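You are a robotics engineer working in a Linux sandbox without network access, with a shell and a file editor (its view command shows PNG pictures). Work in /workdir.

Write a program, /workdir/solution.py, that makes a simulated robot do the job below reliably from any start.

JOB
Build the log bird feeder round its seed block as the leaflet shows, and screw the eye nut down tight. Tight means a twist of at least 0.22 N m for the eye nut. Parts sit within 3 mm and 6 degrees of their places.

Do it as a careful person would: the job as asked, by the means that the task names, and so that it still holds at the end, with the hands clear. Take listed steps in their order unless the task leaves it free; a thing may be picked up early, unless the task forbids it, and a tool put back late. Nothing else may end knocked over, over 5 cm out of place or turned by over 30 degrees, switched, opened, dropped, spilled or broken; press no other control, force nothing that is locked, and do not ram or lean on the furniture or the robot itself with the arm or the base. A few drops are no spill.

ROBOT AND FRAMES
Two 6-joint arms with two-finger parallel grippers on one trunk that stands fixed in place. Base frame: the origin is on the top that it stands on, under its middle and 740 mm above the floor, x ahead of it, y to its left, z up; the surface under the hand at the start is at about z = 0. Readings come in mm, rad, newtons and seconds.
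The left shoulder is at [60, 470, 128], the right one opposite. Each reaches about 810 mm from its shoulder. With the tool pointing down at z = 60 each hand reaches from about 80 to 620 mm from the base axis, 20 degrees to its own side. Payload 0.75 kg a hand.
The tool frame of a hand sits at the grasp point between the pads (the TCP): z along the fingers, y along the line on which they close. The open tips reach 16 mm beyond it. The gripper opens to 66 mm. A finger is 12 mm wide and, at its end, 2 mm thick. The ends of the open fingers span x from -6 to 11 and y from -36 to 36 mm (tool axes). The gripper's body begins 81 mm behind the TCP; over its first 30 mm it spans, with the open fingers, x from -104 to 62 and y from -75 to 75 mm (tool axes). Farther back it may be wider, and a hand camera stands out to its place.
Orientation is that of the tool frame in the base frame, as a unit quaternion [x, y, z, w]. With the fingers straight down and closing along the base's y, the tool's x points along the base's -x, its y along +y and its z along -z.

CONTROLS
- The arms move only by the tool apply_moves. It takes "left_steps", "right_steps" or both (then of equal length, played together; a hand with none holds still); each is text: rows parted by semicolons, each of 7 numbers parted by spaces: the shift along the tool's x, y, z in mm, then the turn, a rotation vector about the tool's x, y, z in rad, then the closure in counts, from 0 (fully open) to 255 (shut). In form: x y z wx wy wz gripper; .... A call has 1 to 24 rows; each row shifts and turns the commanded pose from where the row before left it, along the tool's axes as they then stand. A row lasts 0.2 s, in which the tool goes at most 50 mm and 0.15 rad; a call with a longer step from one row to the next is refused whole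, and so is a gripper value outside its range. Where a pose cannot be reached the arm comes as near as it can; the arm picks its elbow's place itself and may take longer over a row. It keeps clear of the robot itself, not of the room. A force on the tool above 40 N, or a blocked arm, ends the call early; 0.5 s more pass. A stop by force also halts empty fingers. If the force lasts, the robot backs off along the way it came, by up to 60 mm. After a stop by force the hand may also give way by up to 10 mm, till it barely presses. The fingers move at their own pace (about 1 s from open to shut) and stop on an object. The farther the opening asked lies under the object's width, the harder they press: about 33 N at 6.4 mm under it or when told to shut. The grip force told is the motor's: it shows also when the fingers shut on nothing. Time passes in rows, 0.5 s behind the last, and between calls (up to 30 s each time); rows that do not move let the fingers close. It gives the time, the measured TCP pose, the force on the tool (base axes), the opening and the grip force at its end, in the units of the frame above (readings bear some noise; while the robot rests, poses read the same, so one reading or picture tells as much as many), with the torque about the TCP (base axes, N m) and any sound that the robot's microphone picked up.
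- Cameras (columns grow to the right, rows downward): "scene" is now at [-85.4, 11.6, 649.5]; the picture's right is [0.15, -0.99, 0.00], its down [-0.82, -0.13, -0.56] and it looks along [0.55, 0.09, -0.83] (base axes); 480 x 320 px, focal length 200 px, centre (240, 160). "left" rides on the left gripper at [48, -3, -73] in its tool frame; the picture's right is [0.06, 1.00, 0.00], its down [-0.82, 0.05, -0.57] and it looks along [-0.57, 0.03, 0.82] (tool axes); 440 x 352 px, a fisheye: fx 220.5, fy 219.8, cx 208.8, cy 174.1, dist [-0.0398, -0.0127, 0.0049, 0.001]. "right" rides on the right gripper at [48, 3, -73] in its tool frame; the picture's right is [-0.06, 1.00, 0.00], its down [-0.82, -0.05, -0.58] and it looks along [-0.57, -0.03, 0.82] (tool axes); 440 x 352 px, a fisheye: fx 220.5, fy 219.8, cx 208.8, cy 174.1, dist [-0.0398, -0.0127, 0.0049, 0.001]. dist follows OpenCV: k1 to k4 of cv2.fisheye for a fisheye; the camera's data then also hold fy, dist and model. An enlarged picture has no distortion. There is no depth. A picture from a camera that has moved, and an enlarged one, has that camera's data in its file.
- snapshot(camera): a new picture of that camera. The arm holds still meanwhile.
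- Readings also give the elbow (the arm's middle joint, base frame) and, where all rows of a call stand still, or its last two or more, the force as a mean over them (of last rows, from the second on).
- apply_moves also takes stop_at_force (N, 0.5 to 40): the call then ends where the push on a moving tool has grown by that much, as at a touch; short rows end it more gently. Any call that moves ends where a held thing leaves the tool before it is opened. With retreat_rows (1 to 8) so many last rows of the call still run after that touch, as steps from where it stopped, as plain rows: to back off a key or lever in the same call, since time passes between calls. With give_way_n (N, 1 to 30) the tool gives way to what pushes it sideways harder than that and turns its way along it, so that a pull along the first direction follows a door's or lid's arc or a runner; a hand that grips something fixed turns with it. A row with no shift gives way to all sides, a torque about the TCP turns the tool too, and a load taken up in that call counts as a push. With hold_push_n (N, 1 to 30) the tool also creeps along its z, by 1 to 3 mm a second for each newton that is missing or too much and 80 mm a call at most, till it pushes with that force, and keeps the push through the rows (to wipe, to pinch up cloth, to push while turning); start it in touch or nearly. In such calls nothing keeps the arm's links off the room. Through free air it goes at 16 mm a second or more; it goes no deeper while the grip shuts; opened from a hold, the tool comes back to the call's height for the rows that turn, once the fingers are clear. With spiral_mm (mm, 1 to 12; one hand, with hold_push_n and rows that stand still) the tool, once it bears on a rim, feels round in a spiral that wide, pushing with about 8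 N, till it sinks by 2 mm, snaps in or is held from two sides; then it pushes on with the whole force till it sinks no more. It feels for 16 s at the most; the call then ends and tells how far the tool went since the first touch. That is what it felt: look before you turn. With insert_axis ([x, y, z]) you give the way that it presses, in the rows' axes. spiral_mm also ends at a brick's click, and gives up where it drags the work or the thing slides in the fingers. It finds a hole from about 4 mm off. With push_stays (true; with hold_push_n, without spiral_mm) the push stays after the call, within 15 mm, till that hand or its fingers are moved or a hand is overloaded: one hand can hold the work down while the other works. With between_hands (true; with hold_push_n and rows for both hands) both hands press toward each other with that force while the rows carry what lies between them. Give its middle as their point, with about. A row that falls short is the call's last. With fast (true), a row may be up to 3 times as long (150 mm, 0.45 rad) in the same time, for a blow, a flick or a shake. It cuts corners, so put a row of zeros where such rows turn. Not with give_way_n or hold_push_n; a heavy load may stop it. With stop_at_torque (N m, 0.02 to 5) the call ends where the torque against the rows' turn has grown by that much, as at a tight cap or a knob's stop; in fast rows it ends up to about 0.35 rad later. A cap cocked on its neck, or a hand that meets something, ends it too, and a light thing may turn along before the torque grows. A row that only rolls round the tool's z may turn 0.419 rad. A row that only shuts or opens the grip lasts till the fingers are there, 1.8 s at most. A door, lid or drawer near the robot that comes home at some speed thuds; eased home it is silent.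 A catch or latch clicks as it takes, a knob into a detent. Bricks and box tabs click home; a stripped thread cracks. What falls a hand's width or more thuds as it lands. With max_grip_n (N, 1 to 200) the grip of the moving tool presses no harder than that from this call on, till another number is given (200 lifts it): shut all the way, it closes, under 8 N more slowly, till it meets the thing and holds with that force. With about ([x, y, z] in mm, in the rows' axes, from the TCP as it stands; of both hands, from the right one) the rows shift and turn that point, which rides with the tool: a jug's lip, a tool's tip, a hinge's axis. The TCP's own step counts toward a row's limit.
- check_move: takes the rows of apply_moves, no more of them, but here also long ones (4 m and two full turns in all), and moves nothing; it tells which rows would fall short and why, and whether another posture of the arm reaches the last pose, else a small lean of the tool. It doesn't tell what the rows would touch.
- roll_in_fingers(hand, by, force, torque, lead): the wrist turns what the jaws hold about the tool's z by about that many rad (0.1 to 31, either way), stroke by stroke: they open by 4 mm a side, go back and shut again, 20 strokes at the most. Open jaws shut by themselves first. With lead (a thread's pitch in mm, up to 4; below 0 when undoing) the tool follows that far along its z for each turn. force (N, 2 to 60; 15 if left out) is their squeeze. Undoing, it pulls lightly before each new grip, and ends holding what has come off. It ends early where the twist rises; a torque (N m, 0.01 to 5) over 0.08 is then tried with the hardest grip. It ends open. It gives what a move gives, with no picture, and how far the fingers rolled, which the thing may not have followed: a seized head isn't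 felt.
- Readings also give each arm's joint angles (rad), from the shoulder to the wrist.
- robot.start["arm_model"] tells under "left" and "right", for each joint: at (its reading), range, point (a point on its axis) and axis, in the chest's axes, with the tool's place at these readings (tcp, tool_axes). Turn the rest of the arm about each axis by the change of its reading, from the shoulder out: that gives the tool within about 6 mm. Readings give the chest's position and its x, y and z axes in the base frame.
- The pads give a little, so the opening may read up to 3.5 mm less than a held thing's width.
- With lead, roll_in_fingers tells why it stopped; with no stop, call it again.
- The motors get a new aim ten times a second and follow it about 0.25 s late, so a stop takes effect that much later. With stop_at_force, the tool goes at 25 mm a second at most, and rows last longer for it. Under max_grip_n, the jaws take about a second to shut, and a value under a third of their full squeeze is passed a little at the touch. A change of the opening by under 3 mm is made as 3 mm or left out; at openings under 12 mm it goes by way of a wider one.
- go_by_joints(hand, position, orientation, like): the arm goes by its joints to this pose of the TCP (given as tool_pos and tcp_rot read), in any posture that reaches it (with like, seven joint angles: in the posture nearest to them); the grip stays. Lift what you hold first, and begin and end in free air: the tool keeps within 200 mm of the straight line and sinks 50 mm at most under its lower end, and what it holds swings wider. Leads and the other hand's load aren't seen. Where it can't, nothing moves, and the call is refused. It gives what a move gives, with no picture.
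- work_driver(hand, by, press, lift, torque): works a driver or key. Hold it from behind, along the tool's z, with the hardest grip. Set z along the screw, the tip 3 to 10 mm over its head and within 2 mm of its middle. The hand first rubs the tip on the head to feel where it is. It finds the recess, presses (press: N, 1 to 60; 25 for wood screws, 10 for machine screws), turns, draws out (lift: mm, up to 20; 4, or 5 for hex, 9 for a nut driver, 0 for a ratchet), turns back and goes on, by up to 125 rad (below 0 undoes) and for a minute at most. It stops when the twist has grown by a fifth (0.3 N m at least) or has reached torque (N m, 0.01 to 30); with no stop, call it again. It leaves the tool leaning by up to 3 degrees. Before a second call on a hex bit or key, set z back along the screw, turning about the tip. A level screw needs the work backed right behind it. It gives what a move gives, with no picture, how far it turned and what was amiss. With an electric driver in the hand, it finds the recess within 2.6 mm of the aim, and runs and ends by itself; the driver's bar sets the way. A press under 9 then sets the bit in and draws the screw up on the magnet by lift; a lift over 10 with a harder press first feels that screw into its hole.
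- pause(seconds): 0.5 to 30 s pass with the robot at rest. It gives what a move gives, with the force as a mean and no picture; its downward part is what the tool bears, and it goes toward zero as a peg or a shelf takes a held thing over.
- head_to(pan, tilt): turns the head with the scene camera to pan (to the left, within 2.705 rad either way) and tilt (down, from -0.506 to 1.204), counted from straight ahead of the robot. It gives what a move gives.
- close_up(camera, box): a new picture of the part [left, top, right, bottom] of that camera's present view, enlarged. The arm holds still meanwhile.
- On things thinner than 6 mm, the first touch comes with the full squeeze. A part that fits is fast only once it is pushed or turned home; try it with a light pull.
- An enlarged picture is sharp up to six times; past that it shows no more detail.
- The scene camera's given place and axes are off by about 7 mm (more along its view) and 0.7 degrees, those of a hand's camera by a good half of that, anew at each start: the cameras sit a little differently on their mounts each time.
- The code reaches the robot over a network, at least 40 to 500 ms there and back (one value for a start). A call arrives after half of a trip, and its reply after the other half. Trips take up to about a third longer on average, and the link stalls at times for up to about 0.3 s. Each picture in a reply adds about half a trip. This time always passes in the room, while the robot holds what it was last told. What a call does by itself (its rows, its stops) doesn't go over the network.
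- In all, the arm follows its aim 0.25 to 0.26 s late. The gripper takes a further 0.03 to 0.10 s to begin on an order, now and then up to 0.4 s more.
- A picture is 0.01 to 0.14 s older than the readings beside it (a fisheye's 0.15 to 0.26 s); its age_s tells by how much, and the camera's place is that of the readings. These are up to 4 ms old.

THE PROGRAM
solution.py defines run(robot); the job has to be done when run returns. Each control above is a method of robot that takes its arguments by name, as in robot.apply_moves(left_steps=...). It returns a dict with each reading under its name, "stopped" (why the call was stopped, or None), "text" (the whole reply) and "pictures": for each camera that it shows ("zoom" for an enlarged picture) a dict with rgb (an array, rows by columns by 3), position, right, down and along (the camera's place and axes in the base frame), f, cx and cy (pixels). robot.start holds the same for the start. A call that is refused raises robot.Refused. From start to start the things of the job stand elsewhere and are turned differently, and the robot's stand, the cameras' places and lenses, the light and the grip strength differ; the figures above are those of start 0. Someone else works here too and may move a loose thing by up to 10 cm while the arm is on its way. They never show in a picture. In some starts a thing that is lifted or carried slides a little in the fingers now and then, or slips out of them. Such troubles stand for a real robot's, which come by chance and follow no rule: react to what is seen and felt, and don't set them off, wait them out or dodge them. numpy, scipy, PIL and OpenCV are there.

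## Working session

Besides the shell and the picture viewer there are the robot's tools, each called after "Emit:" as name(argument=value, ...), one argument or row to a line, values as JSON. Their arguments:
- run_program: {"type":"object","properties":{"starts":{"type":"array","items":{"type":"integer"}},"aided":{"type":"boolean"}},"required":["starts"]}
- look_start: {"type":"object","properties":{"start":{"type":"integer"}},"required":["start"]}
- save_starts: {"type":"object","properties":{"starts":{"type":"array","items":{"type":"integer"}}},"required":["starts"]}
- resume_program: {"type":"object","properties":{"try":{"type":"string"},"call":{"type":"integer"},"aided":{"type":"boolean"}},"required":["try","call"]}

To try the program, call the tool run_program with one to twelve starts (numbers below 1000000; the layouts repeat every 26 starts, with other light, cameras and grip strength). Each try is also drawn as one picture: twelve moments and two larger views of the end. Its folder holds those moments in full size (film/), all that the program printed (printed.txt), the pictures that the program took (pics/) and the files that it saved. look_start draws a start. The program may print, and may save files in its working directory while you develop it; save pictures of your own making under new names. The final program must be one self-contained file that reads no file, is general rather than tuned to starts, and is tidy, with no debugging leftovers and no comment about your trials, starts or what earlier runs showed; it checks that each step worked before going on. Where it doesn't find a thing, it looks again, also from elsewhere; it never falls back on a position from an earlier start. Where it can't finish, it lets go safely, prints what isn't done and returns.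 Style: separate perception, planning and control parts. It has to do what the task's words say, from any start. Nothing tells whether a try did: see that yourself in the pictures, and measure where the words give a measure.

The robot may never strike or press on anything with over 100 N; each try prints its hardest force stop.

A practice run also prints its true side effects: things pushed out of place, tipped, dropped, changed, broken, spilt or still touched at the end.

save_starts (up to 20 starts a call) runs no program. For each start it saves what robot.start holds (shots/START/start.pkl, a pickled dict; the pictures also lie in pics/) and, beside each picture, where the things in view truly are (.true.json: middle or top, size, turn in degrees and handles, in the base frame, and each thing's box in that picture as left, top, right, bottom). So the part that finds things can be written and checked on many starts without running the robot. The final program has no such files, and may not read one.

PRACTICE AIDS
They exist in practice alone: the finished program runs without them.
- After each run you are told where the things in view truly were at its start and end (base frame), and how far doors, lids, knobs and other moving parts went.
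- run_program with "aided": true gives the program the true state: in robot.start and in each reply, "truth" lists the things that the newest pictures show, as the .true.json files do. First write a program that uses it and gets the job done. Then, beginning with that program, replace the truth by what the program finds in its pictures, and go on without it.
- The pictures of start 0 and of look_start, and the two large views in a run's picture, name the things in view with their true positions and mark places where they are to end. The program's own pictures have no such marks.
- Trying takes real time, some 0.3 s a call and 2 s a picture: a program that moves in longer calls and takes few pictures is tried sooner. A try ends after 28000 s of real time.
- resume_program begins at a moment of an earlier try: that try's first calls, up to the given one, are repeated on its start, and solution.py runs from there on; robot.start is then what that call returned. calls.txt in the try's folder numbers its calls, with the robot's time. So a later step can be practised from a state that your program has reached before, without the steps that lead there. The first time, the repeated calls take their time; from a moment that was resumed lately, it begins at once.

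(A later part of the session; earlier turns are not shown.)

```bash
cd /workdir && cat src/f_kinematics.py src/g_planning.py
```

```text
# ======================================================================================
# Planning: the arm
# ======================================================================================

def about(axis, angles):
    """Rotation matrices about base axis 0, 1 or 2, for an array of angles."""
    a, b = (axis + 1) % 3, (axis + 2) % 3
    out = np.zeros((*np.shape(angles), 3, 3))
    out[..., axis, axis] = 1
    out[..., a, a] = out[..., b, b] = np.cos(angles)
    out[..., b, a] = np.sin(angles)
    out[..., a, b] = -np.sin(angles)
    return out


class Linkage:
    """One arm's links. Its joints: waist, shoulder, elbow, forearm roll, wrist pitch, wrist roll."""

    REAL = [0, 1, 3, 4, 5, 6]
    UPPER = np.array([60.0, 0.0, 300.0])
    FOREARM = 300.0
    HAND = 199.7

    def __init__(self, model, chest):
        self.shoulder, self.lean, self.zero = np.add(model['point'][1], chest), np.eye(3), np.zeros(6)
        self.mirror = np.sign(model['axis'][0][2])
        self.signs = np.array([self.mirror, 1, 1, self.mirror, 1, self.mirror])
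        self.low, self.high = np.array(model['range'])[self.REAL].T

    def frames(self, joints):
        """Elbow, wrist, tool pose and joint axes, for an array of postures."""
        q = (joints + self.zero) * self.signs
        waist = self.lean @ about(2, q[..., 0])
        upper = waist @ about(1, q[..., 1])
        fore = upper @ about(1, q[..., 2]) @ about(2, q[..., 3])
        hand = fore @ about(1, q[..., 4]) @ about(2, q[..., 5])
        elbow = self.shoulder + upper @ self.UPPER
        wrist = elbow + fore[..., 2] * self.FOREARM
        tool = np.zeros((*q.shape[:-1], 4, 4))
        tool[..., :3, :3], tool[..., :3, 3], tool[..., 3, 3] = hand, wrist + hand[..., 2] * self.HAND, 1
        axes = np.stack([waist[..., 2], waist[..., 1], waist[..., 1], fore[..., 2], fore[..., 1], hand[..., 2]], axis=-2)
        return elbow, wrist, tool, axes * self.signs[:, None]

    def tool(self, joints):
        return self.frames(joints)[2]

    def jacobian(self, joints):
        """The tool's twist for a unit turn of each joint, as columns."""
        elbow, wrist, tool, axes = self.frames(joints)
        pivots = np.array([self.shoulder, self.shoulder, elbow, wrist, wrist, wrist])
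        return np.vstack([np.cross(axes, tool[:3, 3] - pivots).T, axes.T])

    def postures(self, tools):
        """Joint angles for an array of tool poses, and how far the wrist is from the shoulder."""
        wrist = (tools[..., :3, 3] - tools[..., :3, 2] * self.HAND - self.shoulder) @ self.lean
        stretch = np.linalg.norm(wrist, axis=-1)
        upper, crank = np.linalg.norm(self.UPPER), np.arctan2(self.UPPER[0], self.UPPER[2])
        bend = np.arccos(np.clip((stretch ** 2 - upper ** 2 - self.FOREARM ** 2) / (2 * upper * self.FOREARM), -1, 1))
        waist = np.arctan2(wrist[..., 1], wrist[..., 0])
        shoulder = (np.arctan2(np.hypot(wrist[..., 0], wrist[..., 1]), wrist[..., 2]) - crank
                    - np.arctan2(self.FOREARM * np.sin(bend), upper + self.FOREARM * np.cos(bend)))
        elbow = bend + crank
        rest = np.swapaxes(self.lean @ about(2, waist) @ about(1, shoulder + elbow), -1, -2) @ tools[..., :3, :3]
        joints = [waist, shoulder, elbow, np.arctan2(rest[..., 1, 2], rest[..., 0, 2]),
                  np.arccos(np.clip(rest[..., 2, 2], -1, 1)), np.arctan2(rest[..., 2, 1], -rest[..., 2, 0])]
        return np.stack(joints, axis=-1) * self.signs - self.zero, stretch


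# ======================================================================================
# Planning: free space, grasps and paths
# ======================================================================================

class Space:
    """The distance to the nearest obstacle, on a grid over the table."""

    CELL, FAR = 4.0, 56.0
    LOW, SIZE = np.array([40.0, -820.0, -8.0]), np.array([196, 411, 113])

    def __init__(self, bodies):
        heights = self.LOW[2] + self.CELL * np.arange(self.SIZE[2])
        self.grid = np.empty(self.SIZE, np.float32)
        self.grid[:] = np.minimum(heights, self.FAR)
        for body in bodies:
            if body.stamp is None or max(apart(body.pose, body.stamp[0])) > 0.3:
                body.stamp = body.pose, [self._patch(solid, body.pose) for solid in body.shape.solids]
            for cells, distances in body.stamp[1]:
                np.minimum(self.grid[cells], distances, out=self.grid[cells])

    def _patch(self, solid, where):
        corners = (carry(where, solid.corners) - self.LOW) / self.CELL
        first = np.clip(corners.min(axis=0) - self.FAR / self.CELL, 0, self.SIZE).astype(int)
        last = np.clip(corners.max(axis=0) + self.FAR / self.CELL + 2, 0, self.SIZE).astype(int)
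        cells = tuple(slice(a, b) for a, b in zip(first, last))
        x, y, z = (np.float32(low + self.CELL * index) for low, index in zip(self.LOW, np.ogrid[cells]))
        distances = np.full(last - first, -np.inf, np.float32)
        for a, b, c, d in np.float32(solid.planes @ inverse(where)):
            np.maximum(distances, (a * x + b * y) + (c * z + d), out=distances)
        return cells, distances

    def distance(self, points):
        index = ((points - self.LOW) / self.CELL).reshape(-1, 3)
        index[:, 2] = np.maximum(index[:, 2], 0)
        return map_coordinates(self.grid, index.T, order=1, cval=self.FAR).reshape(points.shape[:-1])


class Outline:
    """The gripper as dots, each with the margin that it has to keep."""

    def __init__(self):
        pieces = [(TIPS[side], 5.0, side) for side in TIPS] + [(ROOTS[side], 12.0, side) for side in ROOTS]
        rows = [(*dot, side, 0.3 * (spacing - 5))
                for shape, spacing, side in [*pieces, (PALM, 18.0, 0)] for dot in shape.dots(spacing)]
        rows = np.array(rows)
        self.closed, self.side = rows[:, :3], rows[:, 3]
        self.margins = rows[:, 4] + 0.04 * np.maximum(-self.closed[:, 2], 0)

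    def dots(self, openings):
        return self.closed + np.multiply.outer(np.multiply.outer(openings, self.side / 2), Y)


GRIPPER = Outline()
CAMERA_AXIS = unit((-0.57, 0.0, 0.82))


def gripper_bodies(hand, opening):
    """The fingertips, the fingers' roots and the palm of a hand."""
    fingers = [Body(shift(y=side * opening / 2), shapes[side], hand) for shapes in (TIPS, ROOTS) for side in (-1, 1)]
    return [*fingers, Body(np.eye(4), PALM, hand)]


def limb_bodies(link, posture):
    joints = (link.shoulder, *link.frames(posture)[:2])
    return [Body(pose(a, axes_from(b - a, np.cross(b - a, Z) + 1e-3)), LIMB) for a, b in zip(joints, joints[1:])]


def clearance(link, postures, openings, space, load=None):
    """How far the arm, and the dots of what it holds, keep from obstacles in each posture."""
    elbow, wrist, tools, _ = link.frames(postures)
    forearm = wrist[:, None] + np.linspace(0, 1, 9)[:, None] * (elbow - wrist)[:, None]
    gaps = [space.distance(carry(tools, GRIPPER.dots(openings))) - GRIPPER.margins,
            2 * (space.distance(forearm) - 45)]
    if load is not None:
        gaps.append(space.distance(carry(tools, load)))
    return np.hstack(gaps).min(axis=1)


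def limits(link):
    """The range of each joint that moves keep to; the wrist stays bent, clear of its dead point."""
    low, high = link.low + 0.06, link.high - 0.06
    low[4], high[4] = 0.2, 1.85
    return low, high


def strain(link, tools):
    """The postures for these tool poses, and a cost for nearness to their limits (inf: beyond)."""
    postures, stretch = link.postures(tools)
    low, high = limits(link)
    room = np.minimum(postures - low, high - postures).min(axis=-1)
    cost = np.maximum(stretch - 565, 0) ** 2 / 500 + np.maximum(0.25 - room, 0) ** 2 * 40
    return postures, np.where((stretch < 600) & (room > 0), cost, np.inf)


def crowding(gap):
    """A cost for passing so near to something."""
    return np.where(gap > 1, np.maximum(7 - np.minimum(gap, 7), 0) ** 2 / 8, np.inf)


def blindness(tools):
    """A cost for a hand camera that looks past the table."""
    return np.maximum(np.arccos(np.clip(-tools[..., 2, :3] @ CAMERA_AXIS, -1, 1)) / DEG - 50, 0) ** 2 / 900


def stance_costs(link, stations, openings, space):
    """The cost of having the tool at all of several stations (stations x choices x 4 x 4)."""
    postures, cost = strain(link, stations)
    cost = cost.max(axis=0)
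    cost[np.abs(np.diff(postures, axis=0)).max(axis=(0, 2), initial=0) > 1.2] = np.inf
    openings = np.broadcast_to(openings, cost.shape)
    gap = np.full(len(cost), np.inf)
    for at_station in postures:
        live = np.flatnonzero(np.isfinite(cost) & (gap > 1))
        for chunk in np.array_split(live, len(live) // 500 + 1):
            gap[chunk] = np.minimum(gap[chunk], clearance(link, at_station[chunk], openings[chunk], space))
    return cost + crowding(gap)


class Path:
    """Finds postures between which straight moves of the joints keep a safe distance from things."""

    WEIGHTS = np.array([3, 3, 2, 0.7, 1, 0.3])
    SAFE = 14.0

    def __init__(self, link, start, goal, opening, space, load=None):
        self.link, self.ends, self.setting = link, np.array([start, goal]), (opening, space, load)
        self.end_gaps, self.end_places = clearance(link, self.ends, *self.setting), link.tool(self.ends)[:, :3, 3]
        low, high = limits(link)
        self.low, self.high = np.minimum(low, self.ends.min(axis=0)), np.maximum(high, self.ends.max(axis=0))

    def advance(self, a, b):
        """The last safe posture on the way from a to b. Near its ends the path may be as close as they are."""
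        postures = np.linspace(a, b, int(np.abs((b - a) * self.WEIGHTS).max() / 0.05) + 2)
        away = np.linalg.norm(self.link.tool(postures)[:, None, :3, 3] - self.end_places, axis=2)
        safe = clearance(self.link, postures, *self.setting) >= np.minimum((self.end_gaps - 1 + 0.15 * away).min(axis=1), self.SAFE)
        safe &= np.all((postures >= self.low - 1e-6) & (postures <= self.high + 1e-6), axis=1)
        safe &= self.link.postures(self.link.tool(postures))[1] < 603
        return b if safe.all() else postures[max(np.argmin(safe) - 2, 0)]

    def free(self, *corners):
        return all(self.advance(a, b) is b for a, b in zip(corners, corners[1:]))

    def find(self):
        start, goal = self.ends
        raised = [[self.link.postures(shift(z=height) @ self.link.tool(end))[0] for height in (0, 30, 70, 130)]
                  for end in self.ends]
        ways = [[start, a, b, goal] for a, b in itertools.product(*raised)]
        for way in sorted(ways, key=lambda way: np.linalg.norm(np.diff(way, axis=0) * self.WEIGHTS, axis=1).sum()):
            if self.free(*way):
                return way
        way = self._explore()
        return way and self._shorten(way)

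    def _explore(self):
        """Grow a tree of ways from each end toward random postures, till the two meet."""
        random = np.random.default_rng(0)
        trees = [[[end]] for end in self.ends]
        span = np.array([0.25, 0.5, 0.5, 0.7, 0.6, 0.7])

        def grow(tree, target):
            way = min(tree, key=lambda way: np.linalg.norm((way[-1] - target) * self.WEIGHTS))
            tree.append([*way, self.advance(way[-1], target)])
            return tree[-1]

        for k in range(500):
            middle = self.ends[0] + random.uniform(-0.1, 1.1) * (self.ends[1] - self.ends[0])
            one = grow(trees[k % 2], np.clip(middle + span * random.normal(size=6) * 0.6, self.low, self.high))
            other = grow(trees[1 - k % 2], one[-1])
            if other[-1] is one[-1]:
                return (one + other[::-1])[::1 - 2 * (k % 2)]
        return None

    def _shorten(self, way):
        for backward in (False, True):
            way = [a + share * (b - a) for a, b in zip(way, way[1:]) for share in (0, 0.33, 0.67)] + [way[-1]]
            way, kept = way[::-1], [0]
            while kept[-1] < len(way) - 1:
                farther = (k for k in range(len(way) - 1, kept[-1] + 1, -1) if self.free(way[kept[-1]], way[k]))
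                kept.append(next(farther, kept[-1] + 1))
            way = [way[k] for k in kept]
        return way


# ======================================================================================
# Planning: how each part gets to its seat
# ======================================================================================

BACK_OFF = 40.0
Grip = collections.namedtuple('Grip', 'cost arm part tool width')


def entry_height(kind, seat):
    """How high over its seat a part with a hole is when that meets the tip of the rod."""
    return DIM['rod_top'] - seat[2, 3] - kind.mouth


def best_turns(link, places, motions, tools, openings, space):
    """For each grasp, the least cost of moving a part so in one of these places, and that place."""
    at = (places[:, None] @ tools).reshape(-1, 4, 4)
    stations = [motion @ at for motion in motions]
    stations = np.array([*stations, stations[-1] @ shift(z=-BACK_OFF)])
    cost = stance_costs(link, stations, np.tile(np.minimum(openings, FULL_OPENING), len(places)), space) + blindness(at)
    cost = cost.reshape(len(places), -1)
    return cost.min(axis=0), places[cost.argmin(axis=0)]


def among_best(costs, count):
    """Indices of so many of the finite costs: the least ones, with some variety."""
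    order = np.argsort(costs + np.random.default_rng(0).uniform(0, 3, len(costs)))[:count]
    return order[np.isfinite(costs[order])]


class Planner:
    """Chooses the part, the arms and the grips for one seat. A grip's tool pose is in the part's frame."""

    HAND_OVER = 4.0

    def __init__(self, arms, obstacles, kind, seat):
        self.arms, self.obstacles, self.space, self.kind, self.seat = arms, obstacles, Space(obstacles), kind, seat
        self.seatings = {arm: self.seating(arm, kind.tools, kind.widths) for arm in arms}
        self.hardness = min((cost + kind.costs).min() for cost, _ in self.seatings.values())

    def seating(self, arm, tools, widths):
        """For each grasp, the cost of seating the part with it, and the part's pose there."""
        kind, seat = self.kind, self.seat
        rise = 25.0 if kind.mouth is None else entry_height(kind, seat) + 15
        motions = [shift(z=height) for height in np.linspace(rise, kind.drop, int(rise / 45) + 2)]
        if kind is NUT:
            motions += [seat @ turn(Z, -angle) @ inverse(seat) for angle in (25, 50, 75)]
        return best_turns(arm.link, seat @ kind.seated, motions, tools, np.add(widths, 7), self.space)

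    def _takings(self, arm, part, grasps):
        kind = self.kind
        cost, places = best_turns(arm.link, part.pose @ kind.alike, [shift(z=25), np.eye(4)],
                                  kind.tools[grasps], kind.widths[grasps] + 12, self.space)
        return cost + kind.costs[grasps], inverse(part.pose) @ places

    def taking(self, parts):
        """The grip on one of these parts that leads to the seat most easily, or None."""
        kind, options = self.kind, []
        for arm in self.arms:
            later = self.seatings[arm][0]
            grasps = among_best(later + kind.costs, 250)
            for part in parts if len(grasps) else ():
                cost, turns = self._takings(arm, part, grasps)
                k = np.argmin(cost + later[grasps])
                options.append(Grip(cost[k] + later[grasps[k]], arm, part, turns[k] @ kind.tools[grasps[k]], kind.widths[grasps[k]]))
        for arm in self.arms:
            if min((grip.cost for grip in options), default=np.inf) > self.HAND_OVER + self.hardness + 1.5:
                options += self._taking_to_hand_over(arm, parts)
        return min((grip for grip in options if np.isfinite(grip.cost)), key=lambda grip: grip.cost, default=None)

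    def _taking_to_hand_over(self, giver, parts):
        kind = self.kind
        grasps = among_best(kind.costs, 300)
        part, cost, turns = min(((part, *self._takings(giver, part, grasps)) for part in parts), key=lambda row: row[1].min())
        few = among_best(cost, 100)
        meeting = self.meeting(giver, kind.tools[grasps[few]], kind.widths[grasps[few]], cost[few]) if len(few) else None
        if meeting is None:
            return []
        k = few[meeting[0]]
        return [Grip(meeting[2].cost, giver, part, turns[k] @ kind.tools[grasps[k]], kind.widths[grasps[k]])]

    def meeting(self, giver, tools, widths, costs):
        """How one of the giver's grips is best handed on: its index, the part's pose and the taker's grip."""
        kind, taker = self.kind, self.arms[giver is self.arms[0]]
        later = np.tile(self.seatings[taker][0] + kind.costs, len(kind.alike))
        few = among_best(later, 320)
        if not len(few):
            return None
        others, other_widths = (kind.alike[:, None] @ kind.tools).reshape(-1, 4, 4)[few], kind.widths[few % len(kind.tools)]
        places = self._meeting_places()
        mine, theirs = self._holding_costs(giver, places, tools), self._holding_costs(taker, places, others)
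        total = np.array([(column[:, None] + theirs).min(axis=0) for column in mine.T])
        total += costs[:, None] + later[few] + self._hand_gaps(tools, widths.max() + 8, others, other_widths + 10)
        for i, j in zip(*np.unravel_index(np.argsort(total, axis=None)[:600:12], total.shape)):
            for place in places[np.argsort(mine[:, i] + theirs[:, j])[:8]] if np.isfinite(total[i, j]) else ():
                if self._can_meet(giver, place @ tools[i], widths[i] + 8, taker, place @ others[j], other_widths[j] + 10):
                    return i, place, Grip(total[i, j] + self.HAND_OVER, taker, None, others[j], other_widths[j])
        return None

    def _meeting_places(self):
        """Random poses for the part in free air between the arms."""
        random = np.random.default_rng(0)
        places = np.tile(np.eye(4), (6000, 1, 1))
        places[:, :3, :3] = Rotation.random(len(places), random_state=0).as_matrix()
        places[:, :3, 3] = random.uniform((330, -170, 130), (500, 170, 380), (len(places), 3))
        return places[self.space.distance(carry(places, self.kind.dots[::3])).min(axis=1) > 45][:2000]

    def _holding_costs(self, arm, places, tools):
        """The cost of each grasp (columns) in each place (rows); low places are better than high ones."""
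        at = places[:, None] @ tools
        palm = self.space.distance(carry(at, [(0, 0, -150)]))[..., 0]
        return strain(arm.link, at)[1] + np.where(palm > 50, places[:, None, 2, 3] / 500, np.inf) + blindness(at) / 5

    @staticmethod
    def _hand_gaps(tools, opening, others, other_openings):
        """For each pair of grasps, a cost for the nearness of the two grippers."""
        bench = shift(440, 0, 330)
        space = Space(gripper_bodies(Body(bench), opening))
        dots = carry(others, GRIPPER.dots(other_openings)[:, ::3])
        return np.array([crowding((space.distance(carry(bench @ inverse(tool), dots)) - GRIPPER.margins[::3]).min(axis=1) / 1.5 - 2)
                         for tool in tools])

    def _can_meet(self, *hands):
        """Whether each of two hands can come to its pose, and leave it, while the other is at its own."""
        for (arm, tool, opening), (other, *there) in itertools.permutations((hands[:3], hands[3:])):
            space = Space(self.obstacles + other.bodies_at(*there))
            stations = np.array([[tool @ shift(z=-back)] for back in (0, 20, BACK_OFF)])
            if stance_costs(arm.link, stations, opening, space)[0] > 8:
                return False
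        return True


def rail_spots(world):
    """Poses on the rails of the tray and of the rack, with x along the rail."""
    d = DIM
    on_tray = [shift(d['tray_rail_x'] + side * d['notch_at'], d['tray_rail_y'] + along, d['rail_top']) @ turn(Z, 90)
               for side in (-1, 1) for along in (-20, 0, 20)]
    on_rack = [shift(along, row + side * d['notch_at'], d['rail_top'])
               for row in (-76, 76) for side in (-1, 1) for along in (-70, 0, 70)]
    spots = [part.pose @ spot @ half for part in world.of(PARTS_TRAY, RACK)
             for spot in (on_rack if part.kind is RACK else on_tray) for half in spins(2)]
    return np.array(spots)


def plan_perch(arms, collar, spots, space):
    """The pinch that takes the collar to one of these spots, and the spot; or None."""
    tools, options = collar_pinches(), []
    openings, motions = np.full(len(tools), 38.0), [shift(z=20), np.eye(4)]
    for arm in arms:
        cost, places = best_turns(arm.link, collar.pose @ COLLAR.alike, motions, tools, openings, space)
        for spot in spots:
            total = cost + best_turns(arm.link, spot[None], motions, tools, openings, space)[0] + apart(spot, collar.pose)[0] / 100
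            k = np.argmin(total)
            options.append((Grip(total[k], arm, collar, inverse(collar.pose) @ places[k] @ tools[k], 27.0), spot @ tools[k]))
    return min((option for option in options if np.isfinite(option[0].cost)), key=lambda option: option[0].cost, default=None)


def plan_stroke(arms, nut, space):
    """A grip on the faces of the nut's ring, and the degrees by which to turn it clockwise; or None.

    The fingers may close a little ahead of the ring. The stroke ends where it is easy for a hand to go on.
    """
    tools = np.array([half @ grasp((0, 0, DIM['ring_z']), pitch, flip, 12)
                      for half in spins(2) for pitch in range(45, 76, 5) for flip in (0, 180)])
    angles = np.arange(0, 181, 6)
    at = (np.array([nut.pose @ turn(Z, -angle) for angle in angles])[:, None] @ tools).reshape(-1, 4, 4)
    costs = np.array([stance_costs(arm.link, np.array([at, at @ shift(z=-BACK_OFF)]), 22.0, space) + blindness(at) / 4
                      for arm in arms]).reshape(len(arms), len(angles), -1)
    options = []
    for first, last in itertools.product(range(4), range(6, len(angles) - 6)):
        cost, onward = costs[:, first:last + 1].max(axis=1), costs[:, last - 1:last + 6].max(axis=1).min()
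        which, k = np.unravel_index(np.argmin(cost), cost.shape)
        total = cost[which, k] + min(onward, 6) + first ** 2 - angles[last] / 30
        options.append((Grip(total, arms[which], nut, turn(Z, -angles[first]) @ tools[k], 7.0), angles[last] - angles[first]))
    return min((option for option in options if np.isfinite(option[0].cost)), key=lambda option: option[0].cost, default=None)
```

```bash
cd /workdir && cat src/h_control.py src/i_looks.py
```

```text
# ======================================================================================
# Control: the arms
# ======================================================================================

class Trouble(Exception):
    """A step has not worked out."""


class Slip(Trouble):
    """The held part has left the fingers."""


class Drift:
    """Where the hand truly is for given joint readings, as learnt from looks.

    The state is an offset for each joint, a shift and a turn of the arm's foot, and a twist
    of the hand that holds only near the posture of the last look.
    """

    NEAR = np.diag([1.5] * 3 + [0.006] * 3) ** 2

    def __init__(self, plain):
        self.plain, self.link = plain, copy.copy(plain)
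        self.state, self.last = np.zeros(18), np.zeros(6)
        self.covariance = np.diag([0.03] * 6 + [7.0] * 3 + [0.012] * 3 + [0.0] * 6) ** 2
        self.covariance[12:, 12:] = self.NEAR

    def _kept(self, joints):
        return np.exp(-np.linalg.norm((joints - self.last) * (2, 2, 2, 1, 1, 0.5)) ** 2)

    def hand(self, joints):
        return nudge(self.link.tool(joints), self._kept(joints) * self.state[12:])

    def posture(self, hand):
        near = self._kept(self.link.postures(hand)[0]) * self.state[12:]
        return self.link.postures(nudge(hand, -near))[0]

    def _foresee(self, joints):
        """The hand's twist for each of the state's numbers, and the state's covariance, in this posture."""
        foot = np.eye(6)
        foot[:3, 3:] = np.cross(np.eye(3), self.link.tool(joints)[:3, 3] - self.link.shoulder).T
        keep = np.concatenate([np.ones(12), np.full(6, min(self._kept(joints), 0.95))])
        covariance = self.covariance * np.outer(keep, keep)
        covariance[12:, 12:] += (1 - keep[-1] ** 2) * self.NEAR
        return np.hstack([self.link.jacobian(joints), foot, np.eye(6)]), covariance

    def doubt(self, joints):
        """The covariance of the hand's pose."""
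        basis, covariance = self._foresee(joints)
        return basis @ covariance @ basis.T

    def learn(self, joints, hand, doubt):
        """Take in a look that has put the hand at this pose, and has left this doubt."""
        basis, covariance = self._foresee(joints)
        before = basis @ covariance @ basis.T
        gain = covariance @ basis.T @ np.linalg.inv(before)
        error = offset(hand, self.hand(joints))
        self.state[12:] *= self._kept(joints)
        self.state += gain @ error
        self.covariance, self.last = covariance - gain @ (before - doubt) @ gain.T, joints
        self.link.zero = self.state[:6].copy()
        self.link.shoulder, self.link.lean = self.plain.shoulder + self.state[6:9], rotation(self.state[9:12])
        self.state[12:] = offset(hand, self.link.tool(joints))


class Play:
    """How far each joint's command must lead it: by its sag, and by its friction in the way that it goes."""

    SCATTER = np.array([1.6, 2.2, 2.8, 3.3, 3.0, 3.3]) / 1000
    LEAST_MOVE = np.array([0.9, 0.9, 1.0, 2.4, 1.8, 3.5]) / 1000

    def __init__(self):
        self.state = np.array([[0, -12, -2, 0, -3, 0], [2.5, 14, 6, 2.5, 2.5, 3]]).T / 1000
        self.covariance = np.array([np.diag([0.012, 0.4 * friction]) ** 2 for friction in self.state[:, 1]])
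        self.way = np.zeros(6)

    @property
    def sag(self):
        return self.state[:, 0]

    def loosen(self, change):
        """Allow for a change of the load that the joints bear."""
        self.covariance[:, 0, 0] += (change * np.array([0.15, 1, 1, 0.8, 0.6, 0.4])) ** 2

    def commands(self, start, postures):
        """Commands for these postures. A joint that need not move is left in the middle of its play."""
        self.way, commands = np.zeros(6), []
        for posture in postures:
            moves = np.abs(posture - start) > self.LEAST_MOVE
            self.way, start = np.where(moves, np.sign(posture - start), self.way), np.where(moves, posture, start)
            commands.append(start + self.sag + self.way * self.state[:, 1])
        return np.array(commands)

    def learn(self, start, goal, end):
        """Take in where the joints have come to rest after a move through free air."""
        self.loosen(0.0007 + 0.012 * min(np.abs(goal - start).max(), 1.0))
        error = goal - end + 0.002 * self.way * (np.abs(end - start) < 0.0005)
        for k in np.flatnonzero((self.way != 0) | (np.abs(error) > 0.005)):
            basis = np.array([1, self.way[k] or -np.sign(error[k])])
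            spread = self.covariance[k] @ basis
            gain = spread / (basis @ spread + self.SCATTER[k] ** 2)
            self.state[k] += gain * (error[k] + (self.way[k] - basis[1]) * self.state[k, 1])
            self.covariance[k] += np.diag([0, 0.0002 ** 2]) - np.outer(gain, spread)


class TwistGauge:
    """Tells the twist on a turned nut from the joints' friction, which shows in the same reading.

    The friction is what was read on earlier strokes, with the hand at about the same heading.
    """

    def __init__(self):
        self.headings, self.readings = [], []

    def twist(self, hand, torque):
        now = heading(hand[:3, 2])
        near = [reading for at, reading in zip(self.headings, self.readings) if abs(wrapped(at - now)) < 15]
        self.headings.append(now)
        self.readings.append(torque[2])
        return torque[2] - (np.median(near) if len(near) > 2 else 0.4)


class Arm:
    """One arm: the bodies that stand for it, and its moves. Poses are true ones, not readings."""

    weight = 0.0

    def __init__(self, rig, side):
        self.rig, self.side = rig, side
        start = rig.robot.start
        self.plain = Linkage(start['arm_model'][side], start['chest position'])
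        self.drift = Drift(self.plain)
        self.link = self.drift.link
        self.hand = Body(np.eye(4))
        self.held, self.width, self.closure = None, 0.0, 0
        self.play = Play()
        self.read(start)
        self.aim, self.aim_known, self.weight = self.plain.tool(self.joints), False, 0.0
        reading = pose(start[side + '_tool_pos'], Rotation.from_quat(start[side + '_tcp_rot']).as_matrix())
        self.camera = Camera(inverse(reading) @ given_pose(start['pictures'][side]), self.hand)

    def read(self, reply):
        self.joints = np.array(reply[self.side + '_joint angles'])[Linkage.REAL]
        self.opening, self.torque = reply[self.side + '_opening'], reply.get(self.side + '_torque')
        self.hand.pose = self.drift.hand(self.joints)
        self.bodies = gripper_bodies(self.hand, self.opening) + limb_bodies(self.link, self.joints)
        self.tips, self.roots, self.palm = self.bodies[:2], self.bodies[2:4], self.bodies[4]

    def bodies_at(self, hand, opening):
        return gripper_bodies(Body(hand), opening) + limb_bodies(self.link, self.drift.posture(hand))

    def _rows(self, aims):
        """Rows that take the commanded pose through these poses, split where a step is too long."""
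        rows = []
        for aim in aims:
            distance, angle = apart(aim, self.aim)
            count = int(max(distance / 48, angle / 8.3)) + 1
            start, twist = self.aim, offset(aim, self.aim)
            for k in range(1, count + 1):
                target = nudge(start, twist * k / count)
                step, self.aim = inverse(self.aim) @ target, target
                rows.append(' '.join(f'{value:.5f}' for value in [*step[:3, 3], *rotvec(step)]) + f' {self.closure}')
        return rows

    def send(self, aims, **options):
        """Play the rows for these commanded poses; the last reply tells whether they were stopped."""
        rows = self._rows(aims)
        for first in range(0, len(rows), 24):
            reply = self.rig.call('apply_moves', **{self.side + '_steps': ';'.join(rows[first:first + 24])}, **options)
            if reply['stopped']:
                self.lose_aim()
                break
        return reply

    def lose_aim(self):
        self.aim, self.aim_known, self.weight = self.plain.tool(self.joints + self.play.sag), False, 0.0

    def renew_aim(self, aim=None):
        """In free air, make the commanded pose known again: where the hand is, or at a new aim."""
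        aim = self.plain.tool(self.joints + self.play.sag) if aim is None else aim
        self.rig.call('go_by_joints', hand=self.side, position=aim[:3, 3].tolist(),
                      orientation=Rotation.from_matrix(aim[:3, :3]).as_quat().tolist())
        self.aim, self.aim_known = aim, True

    def _paced(self, postures, pace):
        """Postures for the rows of a move along these, at up to pace mm a row, gentle at both ends."""
        places = carry(self.plain.tool(postures), [(0, 0, 0), (0, 0, -200), (150, 0, 0)])
        steps = np.maximum(np.linalg.norm(np.diff(places, axis=0), axis=2).max(axis=1),
                           200 * np.abs(np.diff(postures, axis=0)).max(axis=1))
        along = np.concatenate([[0], np.cumsum(steps + 1e-6)])
        count = int(along[-1] / pace + min(along[-1] / 8, 2.5)) + 1
        speeds = np.minimum(np.minimum(np.arange(count), np.arange(count)[::-1]) + 1, 3)
        at = along[-1] * np.cumsum(speeds) / speeds.sum()
        return np.column_stack([np.interp(at, along, column) for column in postures.T])

    def follow(self, postures, pace=30.0, free=True, **options):
        """Move through these postures. In free air, learn from where the joints come to rest."""
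        start, goal = self.joints, postures[-1]
        aims = shift(z=-self.weight) @ self.plain.tool(self.play.commands(start, self._paced(np.vstack([start, postures]), pace)))
        reply = self.send([*aims, aims[-1]], **options)
        if reply['stopped'] and 'left the tool' in reply['stopped']:
            raise Slip(f'a part has slipped from the {self.side} hand')
        if reply['stopped'] and not options:
            raise Trouble(f"the {self.side} arm was stopped: {reply['stopped']}")
        if free and np.abs(goal - self.joints).max() > 0.07:
            self.lose_aim()
            raise Trouble(f'the {self.side} arm has fallen short')
        if free:
            self.play.learn(start, goal, self.joints)
        return reply

    def trace(self, poses, pace=15.0, **options):
        """Move the hand through these poses."""
        return self.follow(np.array([self.drift.posture(p) for p in poses]), pace, **options)

    def glide(self, goal, pace=15.0, within=None, **options):
        """Move the hand straight to a pose, and then correct it till it is within so many mm."""
        reply = self.trace(line(self.hand.pose, goal)[1:], pace, **options)
        if within:
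            self.settle(goal, within)
        return reply

    def settle(self, goal, within, marks=((0, 0, 0), (0, 0, -40), (0, 40, 0))):
        """Correct the hand till some points of it are within so many mm across, and twice that in height."""
        for attempt in range(10):
            error = (carry(goal, marks) - carry(self.hand.pose, marks)) * (1, 1, 0.5)
            if np.linalg.norm(error, axis=1).max() < within * (1 + attempt / 10):
                return
            self.trace([goal])

    def travel(self, goal, space, pace=None):
        """Take the hand to a pose by a free path."""
        if not self.aim_known:
            self.renew_aim()
        load = self.held and carry(self.held.local, self.held.kind.dots)
        corners = Path(self.link, self.joints, self.drift.posture(goal), self.opening, space, load).find()
        if corners is None:
            raise Trouble(f'no free path for the {self.side} arm')
        self.follow(np.vstack([np.linspace(a, b, 20)[1:] for a, b in zip(corners, corners[1:])]), pace or (25.0 if self.held else 35.0))

    def bear_down(self, weight):
        """Aim so many mm below the hand's way from now on: each mm presses with about 0.4 N."""
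        change, self.weight = weight - self.weight, weight
        if change:
            self.send([shift(z=-change * share) @ self.aim for share in (0.5, 1.0)])

    def spread(self, opening):
        """Set the fingers so far apart."""
        self.closure = int(round(255 * (1 - np.clip(opening / FULL_OPENING, 0, 1))))
        self.send([self.aim] * 2)

    def squeeze(self, force):
        self.closure = 255
        self.send([self.aim] * 3, max_grip_n=force)


class Rig:
    """The robot with its two arms, whose bodies follow every reply."""

    def __init__(self, robot):
        self.robot = robot
        self.arms = [Arm(self, 'left'), Arm(self, 'right')]

    def call(self, control, **arguments):
        try:
            reply = getattr(self.robot, control)(**arguments)
        except self.robot.Refused as refusal:
            raise Trouble(f'{control} was refused: {refusal}') from refusal
        for arm in self.arms:
            if arm.side + '_joint angles' in reply:
                arm.read(reply)
        return reply

    def other(self, arm):
        return self.arms[arm is self.arms[0]]

    def bodies(self):
        return [body for arm in self.arms for body in arm.bodies]
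# ======================================================================================
# Perception: looking through the robot's cameras
# ======================================================================================

class Eyes:
    """Takes pictures, and brings the world and the hands into line with them."""

    def __init__(self, rig, world):
        self.rig, self.world = rig, world
        self.head = self.wide = None

    def _picture(self, camera, box=None):
        if box is None:
            return self.rig.call('snapshot', camera=camera)['pictures'][camera]
        return self.rig.call('close_up', camera=camera, box=[int(edge) for edge in box])['pictures']['zoom']

    def _close_view(self, name, whole, centre, radius):
        """An enlarged view of a ball of space, from the camera that took the whole view."""
        middle = whole.project(centre)
        half = max(radius * whole.focal[0] / np.linalg.norm(centre - whole.position), 27)
        half = np.minimum(np.array([1.5 if name == 'scene' else 1, 1]) * int(half), whole.size // 2)
        middle = np.clip(middle, half, whole.size - half).round()
        return View(self._picture(name, [*(middle - half), *(middle + half)]), whole.parent)

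    def _panorama(self):
        """Six enlarged pictures of the table, joined into one."""
        tile = np.array([3, 2]) * min(int(self.wide.focal[0] / 5), 53)
        top = self.wide.project(np.array([760.0, 0, 70]))[1]
        corner = np.clip([self.wide.size[0] / 2 - 1.5 * tile[0], top], 0, self.wide.size - tile * (3, 2)).astype(int)
        rows = [[self._picture('scene', [*(corner + tile * (i, j)), *(corner + tile * (i + 1, j + 1))])
                 for i in range(3)] for j in range(2)]
        return dict(rows[0][0], rgb=np.vstack([np.hstack([picture['rgb'] for picture in row]) for row in rows]))

    def blockers(self, view):
        """All that may hide something from a view."""
        own = [arm.palm for arm in self.rig.arms if view.rides_on(arm.hand)]
        return [self.world.table, *self.world.parts, *(body for body in self.rig.bodies() if body not in own)]

    def calibrate_hand(self, arm):
        """Find where the hand's camera sits, from the fingertips at several openings."""
        arm.camera.balance(self._picture(arm.side))
        sights = []
        for opening in (25.0, 45.0, FULL_OPENING):
            arm.spread(opening)
            view = View(self._picture(arm.side, (100, 80, 320, 300)), arm.camera)
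            sights.append((view, arm.tips, arm.roots))
        Fit(sights, {arm.camera: information(4.0, 0.4)}).run((16, 12, 8, 5, 3, 2, 1, 1))

    def first_survey(self):
        """Set up the head camera by the things that stand on the table, and find all parts."""
        world = self.world
        self.rig.call('head_to', pan=0.0, tilt=0.9)
        picture = self._picture('scene')
        self.head = Camera(given_pose(picture))
        self.head.balance(picture)
        self.wide = View(picture, self.head)
        view = View(self._panorama(), self.head)
        world.table = find_table(self.wide)
        for bar in (0.7, 0.6, 0.5):
            world.discover(view, (RACK, FLOOR), self.rig.bodies(), bar)
        if not world.parts:
            raise Trouble('the feeder floor is not in sight')
        ahead = self.head.pose[:3, 2]
        along = shift(*(ahead * np.mean([part.position[2] for part in world.parts]) / -ahead[2]))
        for body in (self.head, *world.parts):
            body.pose = along @ body.pose
        self._settle(view, world.parts, information(12.0, 0.7))
        world.table = find_table(self.wide)
        for bar in (0.75, 0.6, 0.4):
            world.discover(self.wide, (LEAFLET,), self.rig.bodies(), bar)
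        for leaflet in world.of(LEAFLET):
            lower(leaflet, self.head.position, [])
        self._discover(view, self.rig.bodies(), information(5.0, 0.5))

    def _settle(self, view, parts, head_belief=None):
        """Put these parts down on what bears them, and fit them (and perhaps the head camera) to a view."""
        for part in sorted(parts, key=lambda part: part.kind not in FIXTURES):
            lower(part, view.position, self.world.of(FLOOR, RACK, PARTS_TRAY))
        free = {part: rest_belief(part.kind) for part in parts}
        if head_belief is not None:
            free[self.head] = head_belief
        Fit([(view, parts, self.blockers(view))], free).run((4.0, 2.0, 1.5))

    def _discover(self, view, blockers, head_belief=None):
        known = [] if head_belief is not None else list(self.world.parts)
        for bar in (0.72, 0.66, 0.6, 0.52):
            self.world.discover(view, KINDS[1:], blockers, bar)
        found = [part for part in self.world.parts if part not in known and part.kind is not LEAFLET]
        if found:
            self._settle(view, found, head_belief)

    def survey(self):
        """Forget the parts that are no longer where they were, and find them anew."""
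        world = self.world
        view = View(self._panorama(), self.head)
        parts = world.loose()
        fit = Fit([(view, [*parts, *world.feeder()], self.blockers(view))],
                  {part: rest_belief(part.kind, slip=3.0, swing=3.0) for part in (*parts, world.floor)}).run((3.0, 1.5))
        gone = [part for part in parts if fit.support(part)[0] < 0.5]
        world.parts = [part for part in world.parts if part not in gone]
        self._discover(view, self.rig.bodies())

    def _sight(self, view):
        """The parts that lie in a view, with all that may hide them."""
        parts = [part for part in self.world.parts if part.kind is not LEAFLET
                 and view.shows(view.project(carry(part.pose, part.kind.dots))).any()]
        return view, parts, self.blockers(view)

    def look(self, arm, target=None, close=None, helper=None, head=None, held_belief=None):
        """Fit the hand, what it holds, the feeder and the target to new pictures.

        close and head are balls (centre, radius) to enlarge in the hand's and the head's camera;
        helper is the other arm, whose camera then looks too.
        """
        arms = [arm, helper] if helper else [arm]
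        views = {each: [View(self._picture(each.side), each.camera)] for each in arms}
        for each in arms if close else ():
            views[each].append(self._close_view(each.side, views[each][0], *close))
        sights = [self._sight(view) for each in arms for view in views[each]]
        if head:
            sights.append(self._sight(self._close_view('scene', self.wide, *head)))
        seen = list(dict.fromkeys(part for _, parts, _ in sights for part in parts))
        free = {each.hand: np.linalg.inv(each.drift.doubt(each.joints)) for each in arms}
        others = [part for part in self.world.loose() if part in seen and part is not target]
        free.update({part: information(2.0, 2.0) for part in others})
        free[self.world.floor] = information((2.0, 2.0, 0.1), (0.1, 0.1, 0.7))
        if target:
            seated = information((0.3, 0.3, 1.0), (0.2, 0.2, 10.0)) if target.kind is NUT else information(2.0, 3.0)
            free[target] = seated if target.parent else rest_belief(target.kind, slip=4.0, swing=4.0)
        if head:
            free[self.head] = information(2.5, 0.2)
        for each in self.rig.arms:
            if each.held in seen:
                free[each.held] = held_belief if held_belief is not None else information((1.5, 0.5, 1.5), (1.5, 3.0, 1.5), each.hand.pose)
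        for each in arms:
            doubt = np.sqrt(np.diag(each.drift.doubt(each.joints))[3:].sum()) / DEG
            if doubt > 1.5:
                resting = [part for part in seen if not part.rides_on(each.hand)]
                wrist = carry(each.hand.pose, -150 * Z)
                swing_into_place(views[each][:1], each.hand, wrist, resting, self.blockers(views[each][0]), min(2.5 * doubt, 7.0))
        fit = Fit(sights, free).run((8.0, 4.0, 2.0, 1.2))
        fit.share = fit.support(*seen)[0]
        fit.shares = {part: fit.support(part) for part in seen}
        fit.undo(others + [self.head] * bool(head))
        if fit.share < 0.4:
            fit.undo(free)
            raise Trouble(f'the {arm.side} camera does not show things where they should be')
        for each in arms:
            each.drift.learn(each.joints, each.hand.pose, fit.covariance_of(each.hand))
        return fit
```

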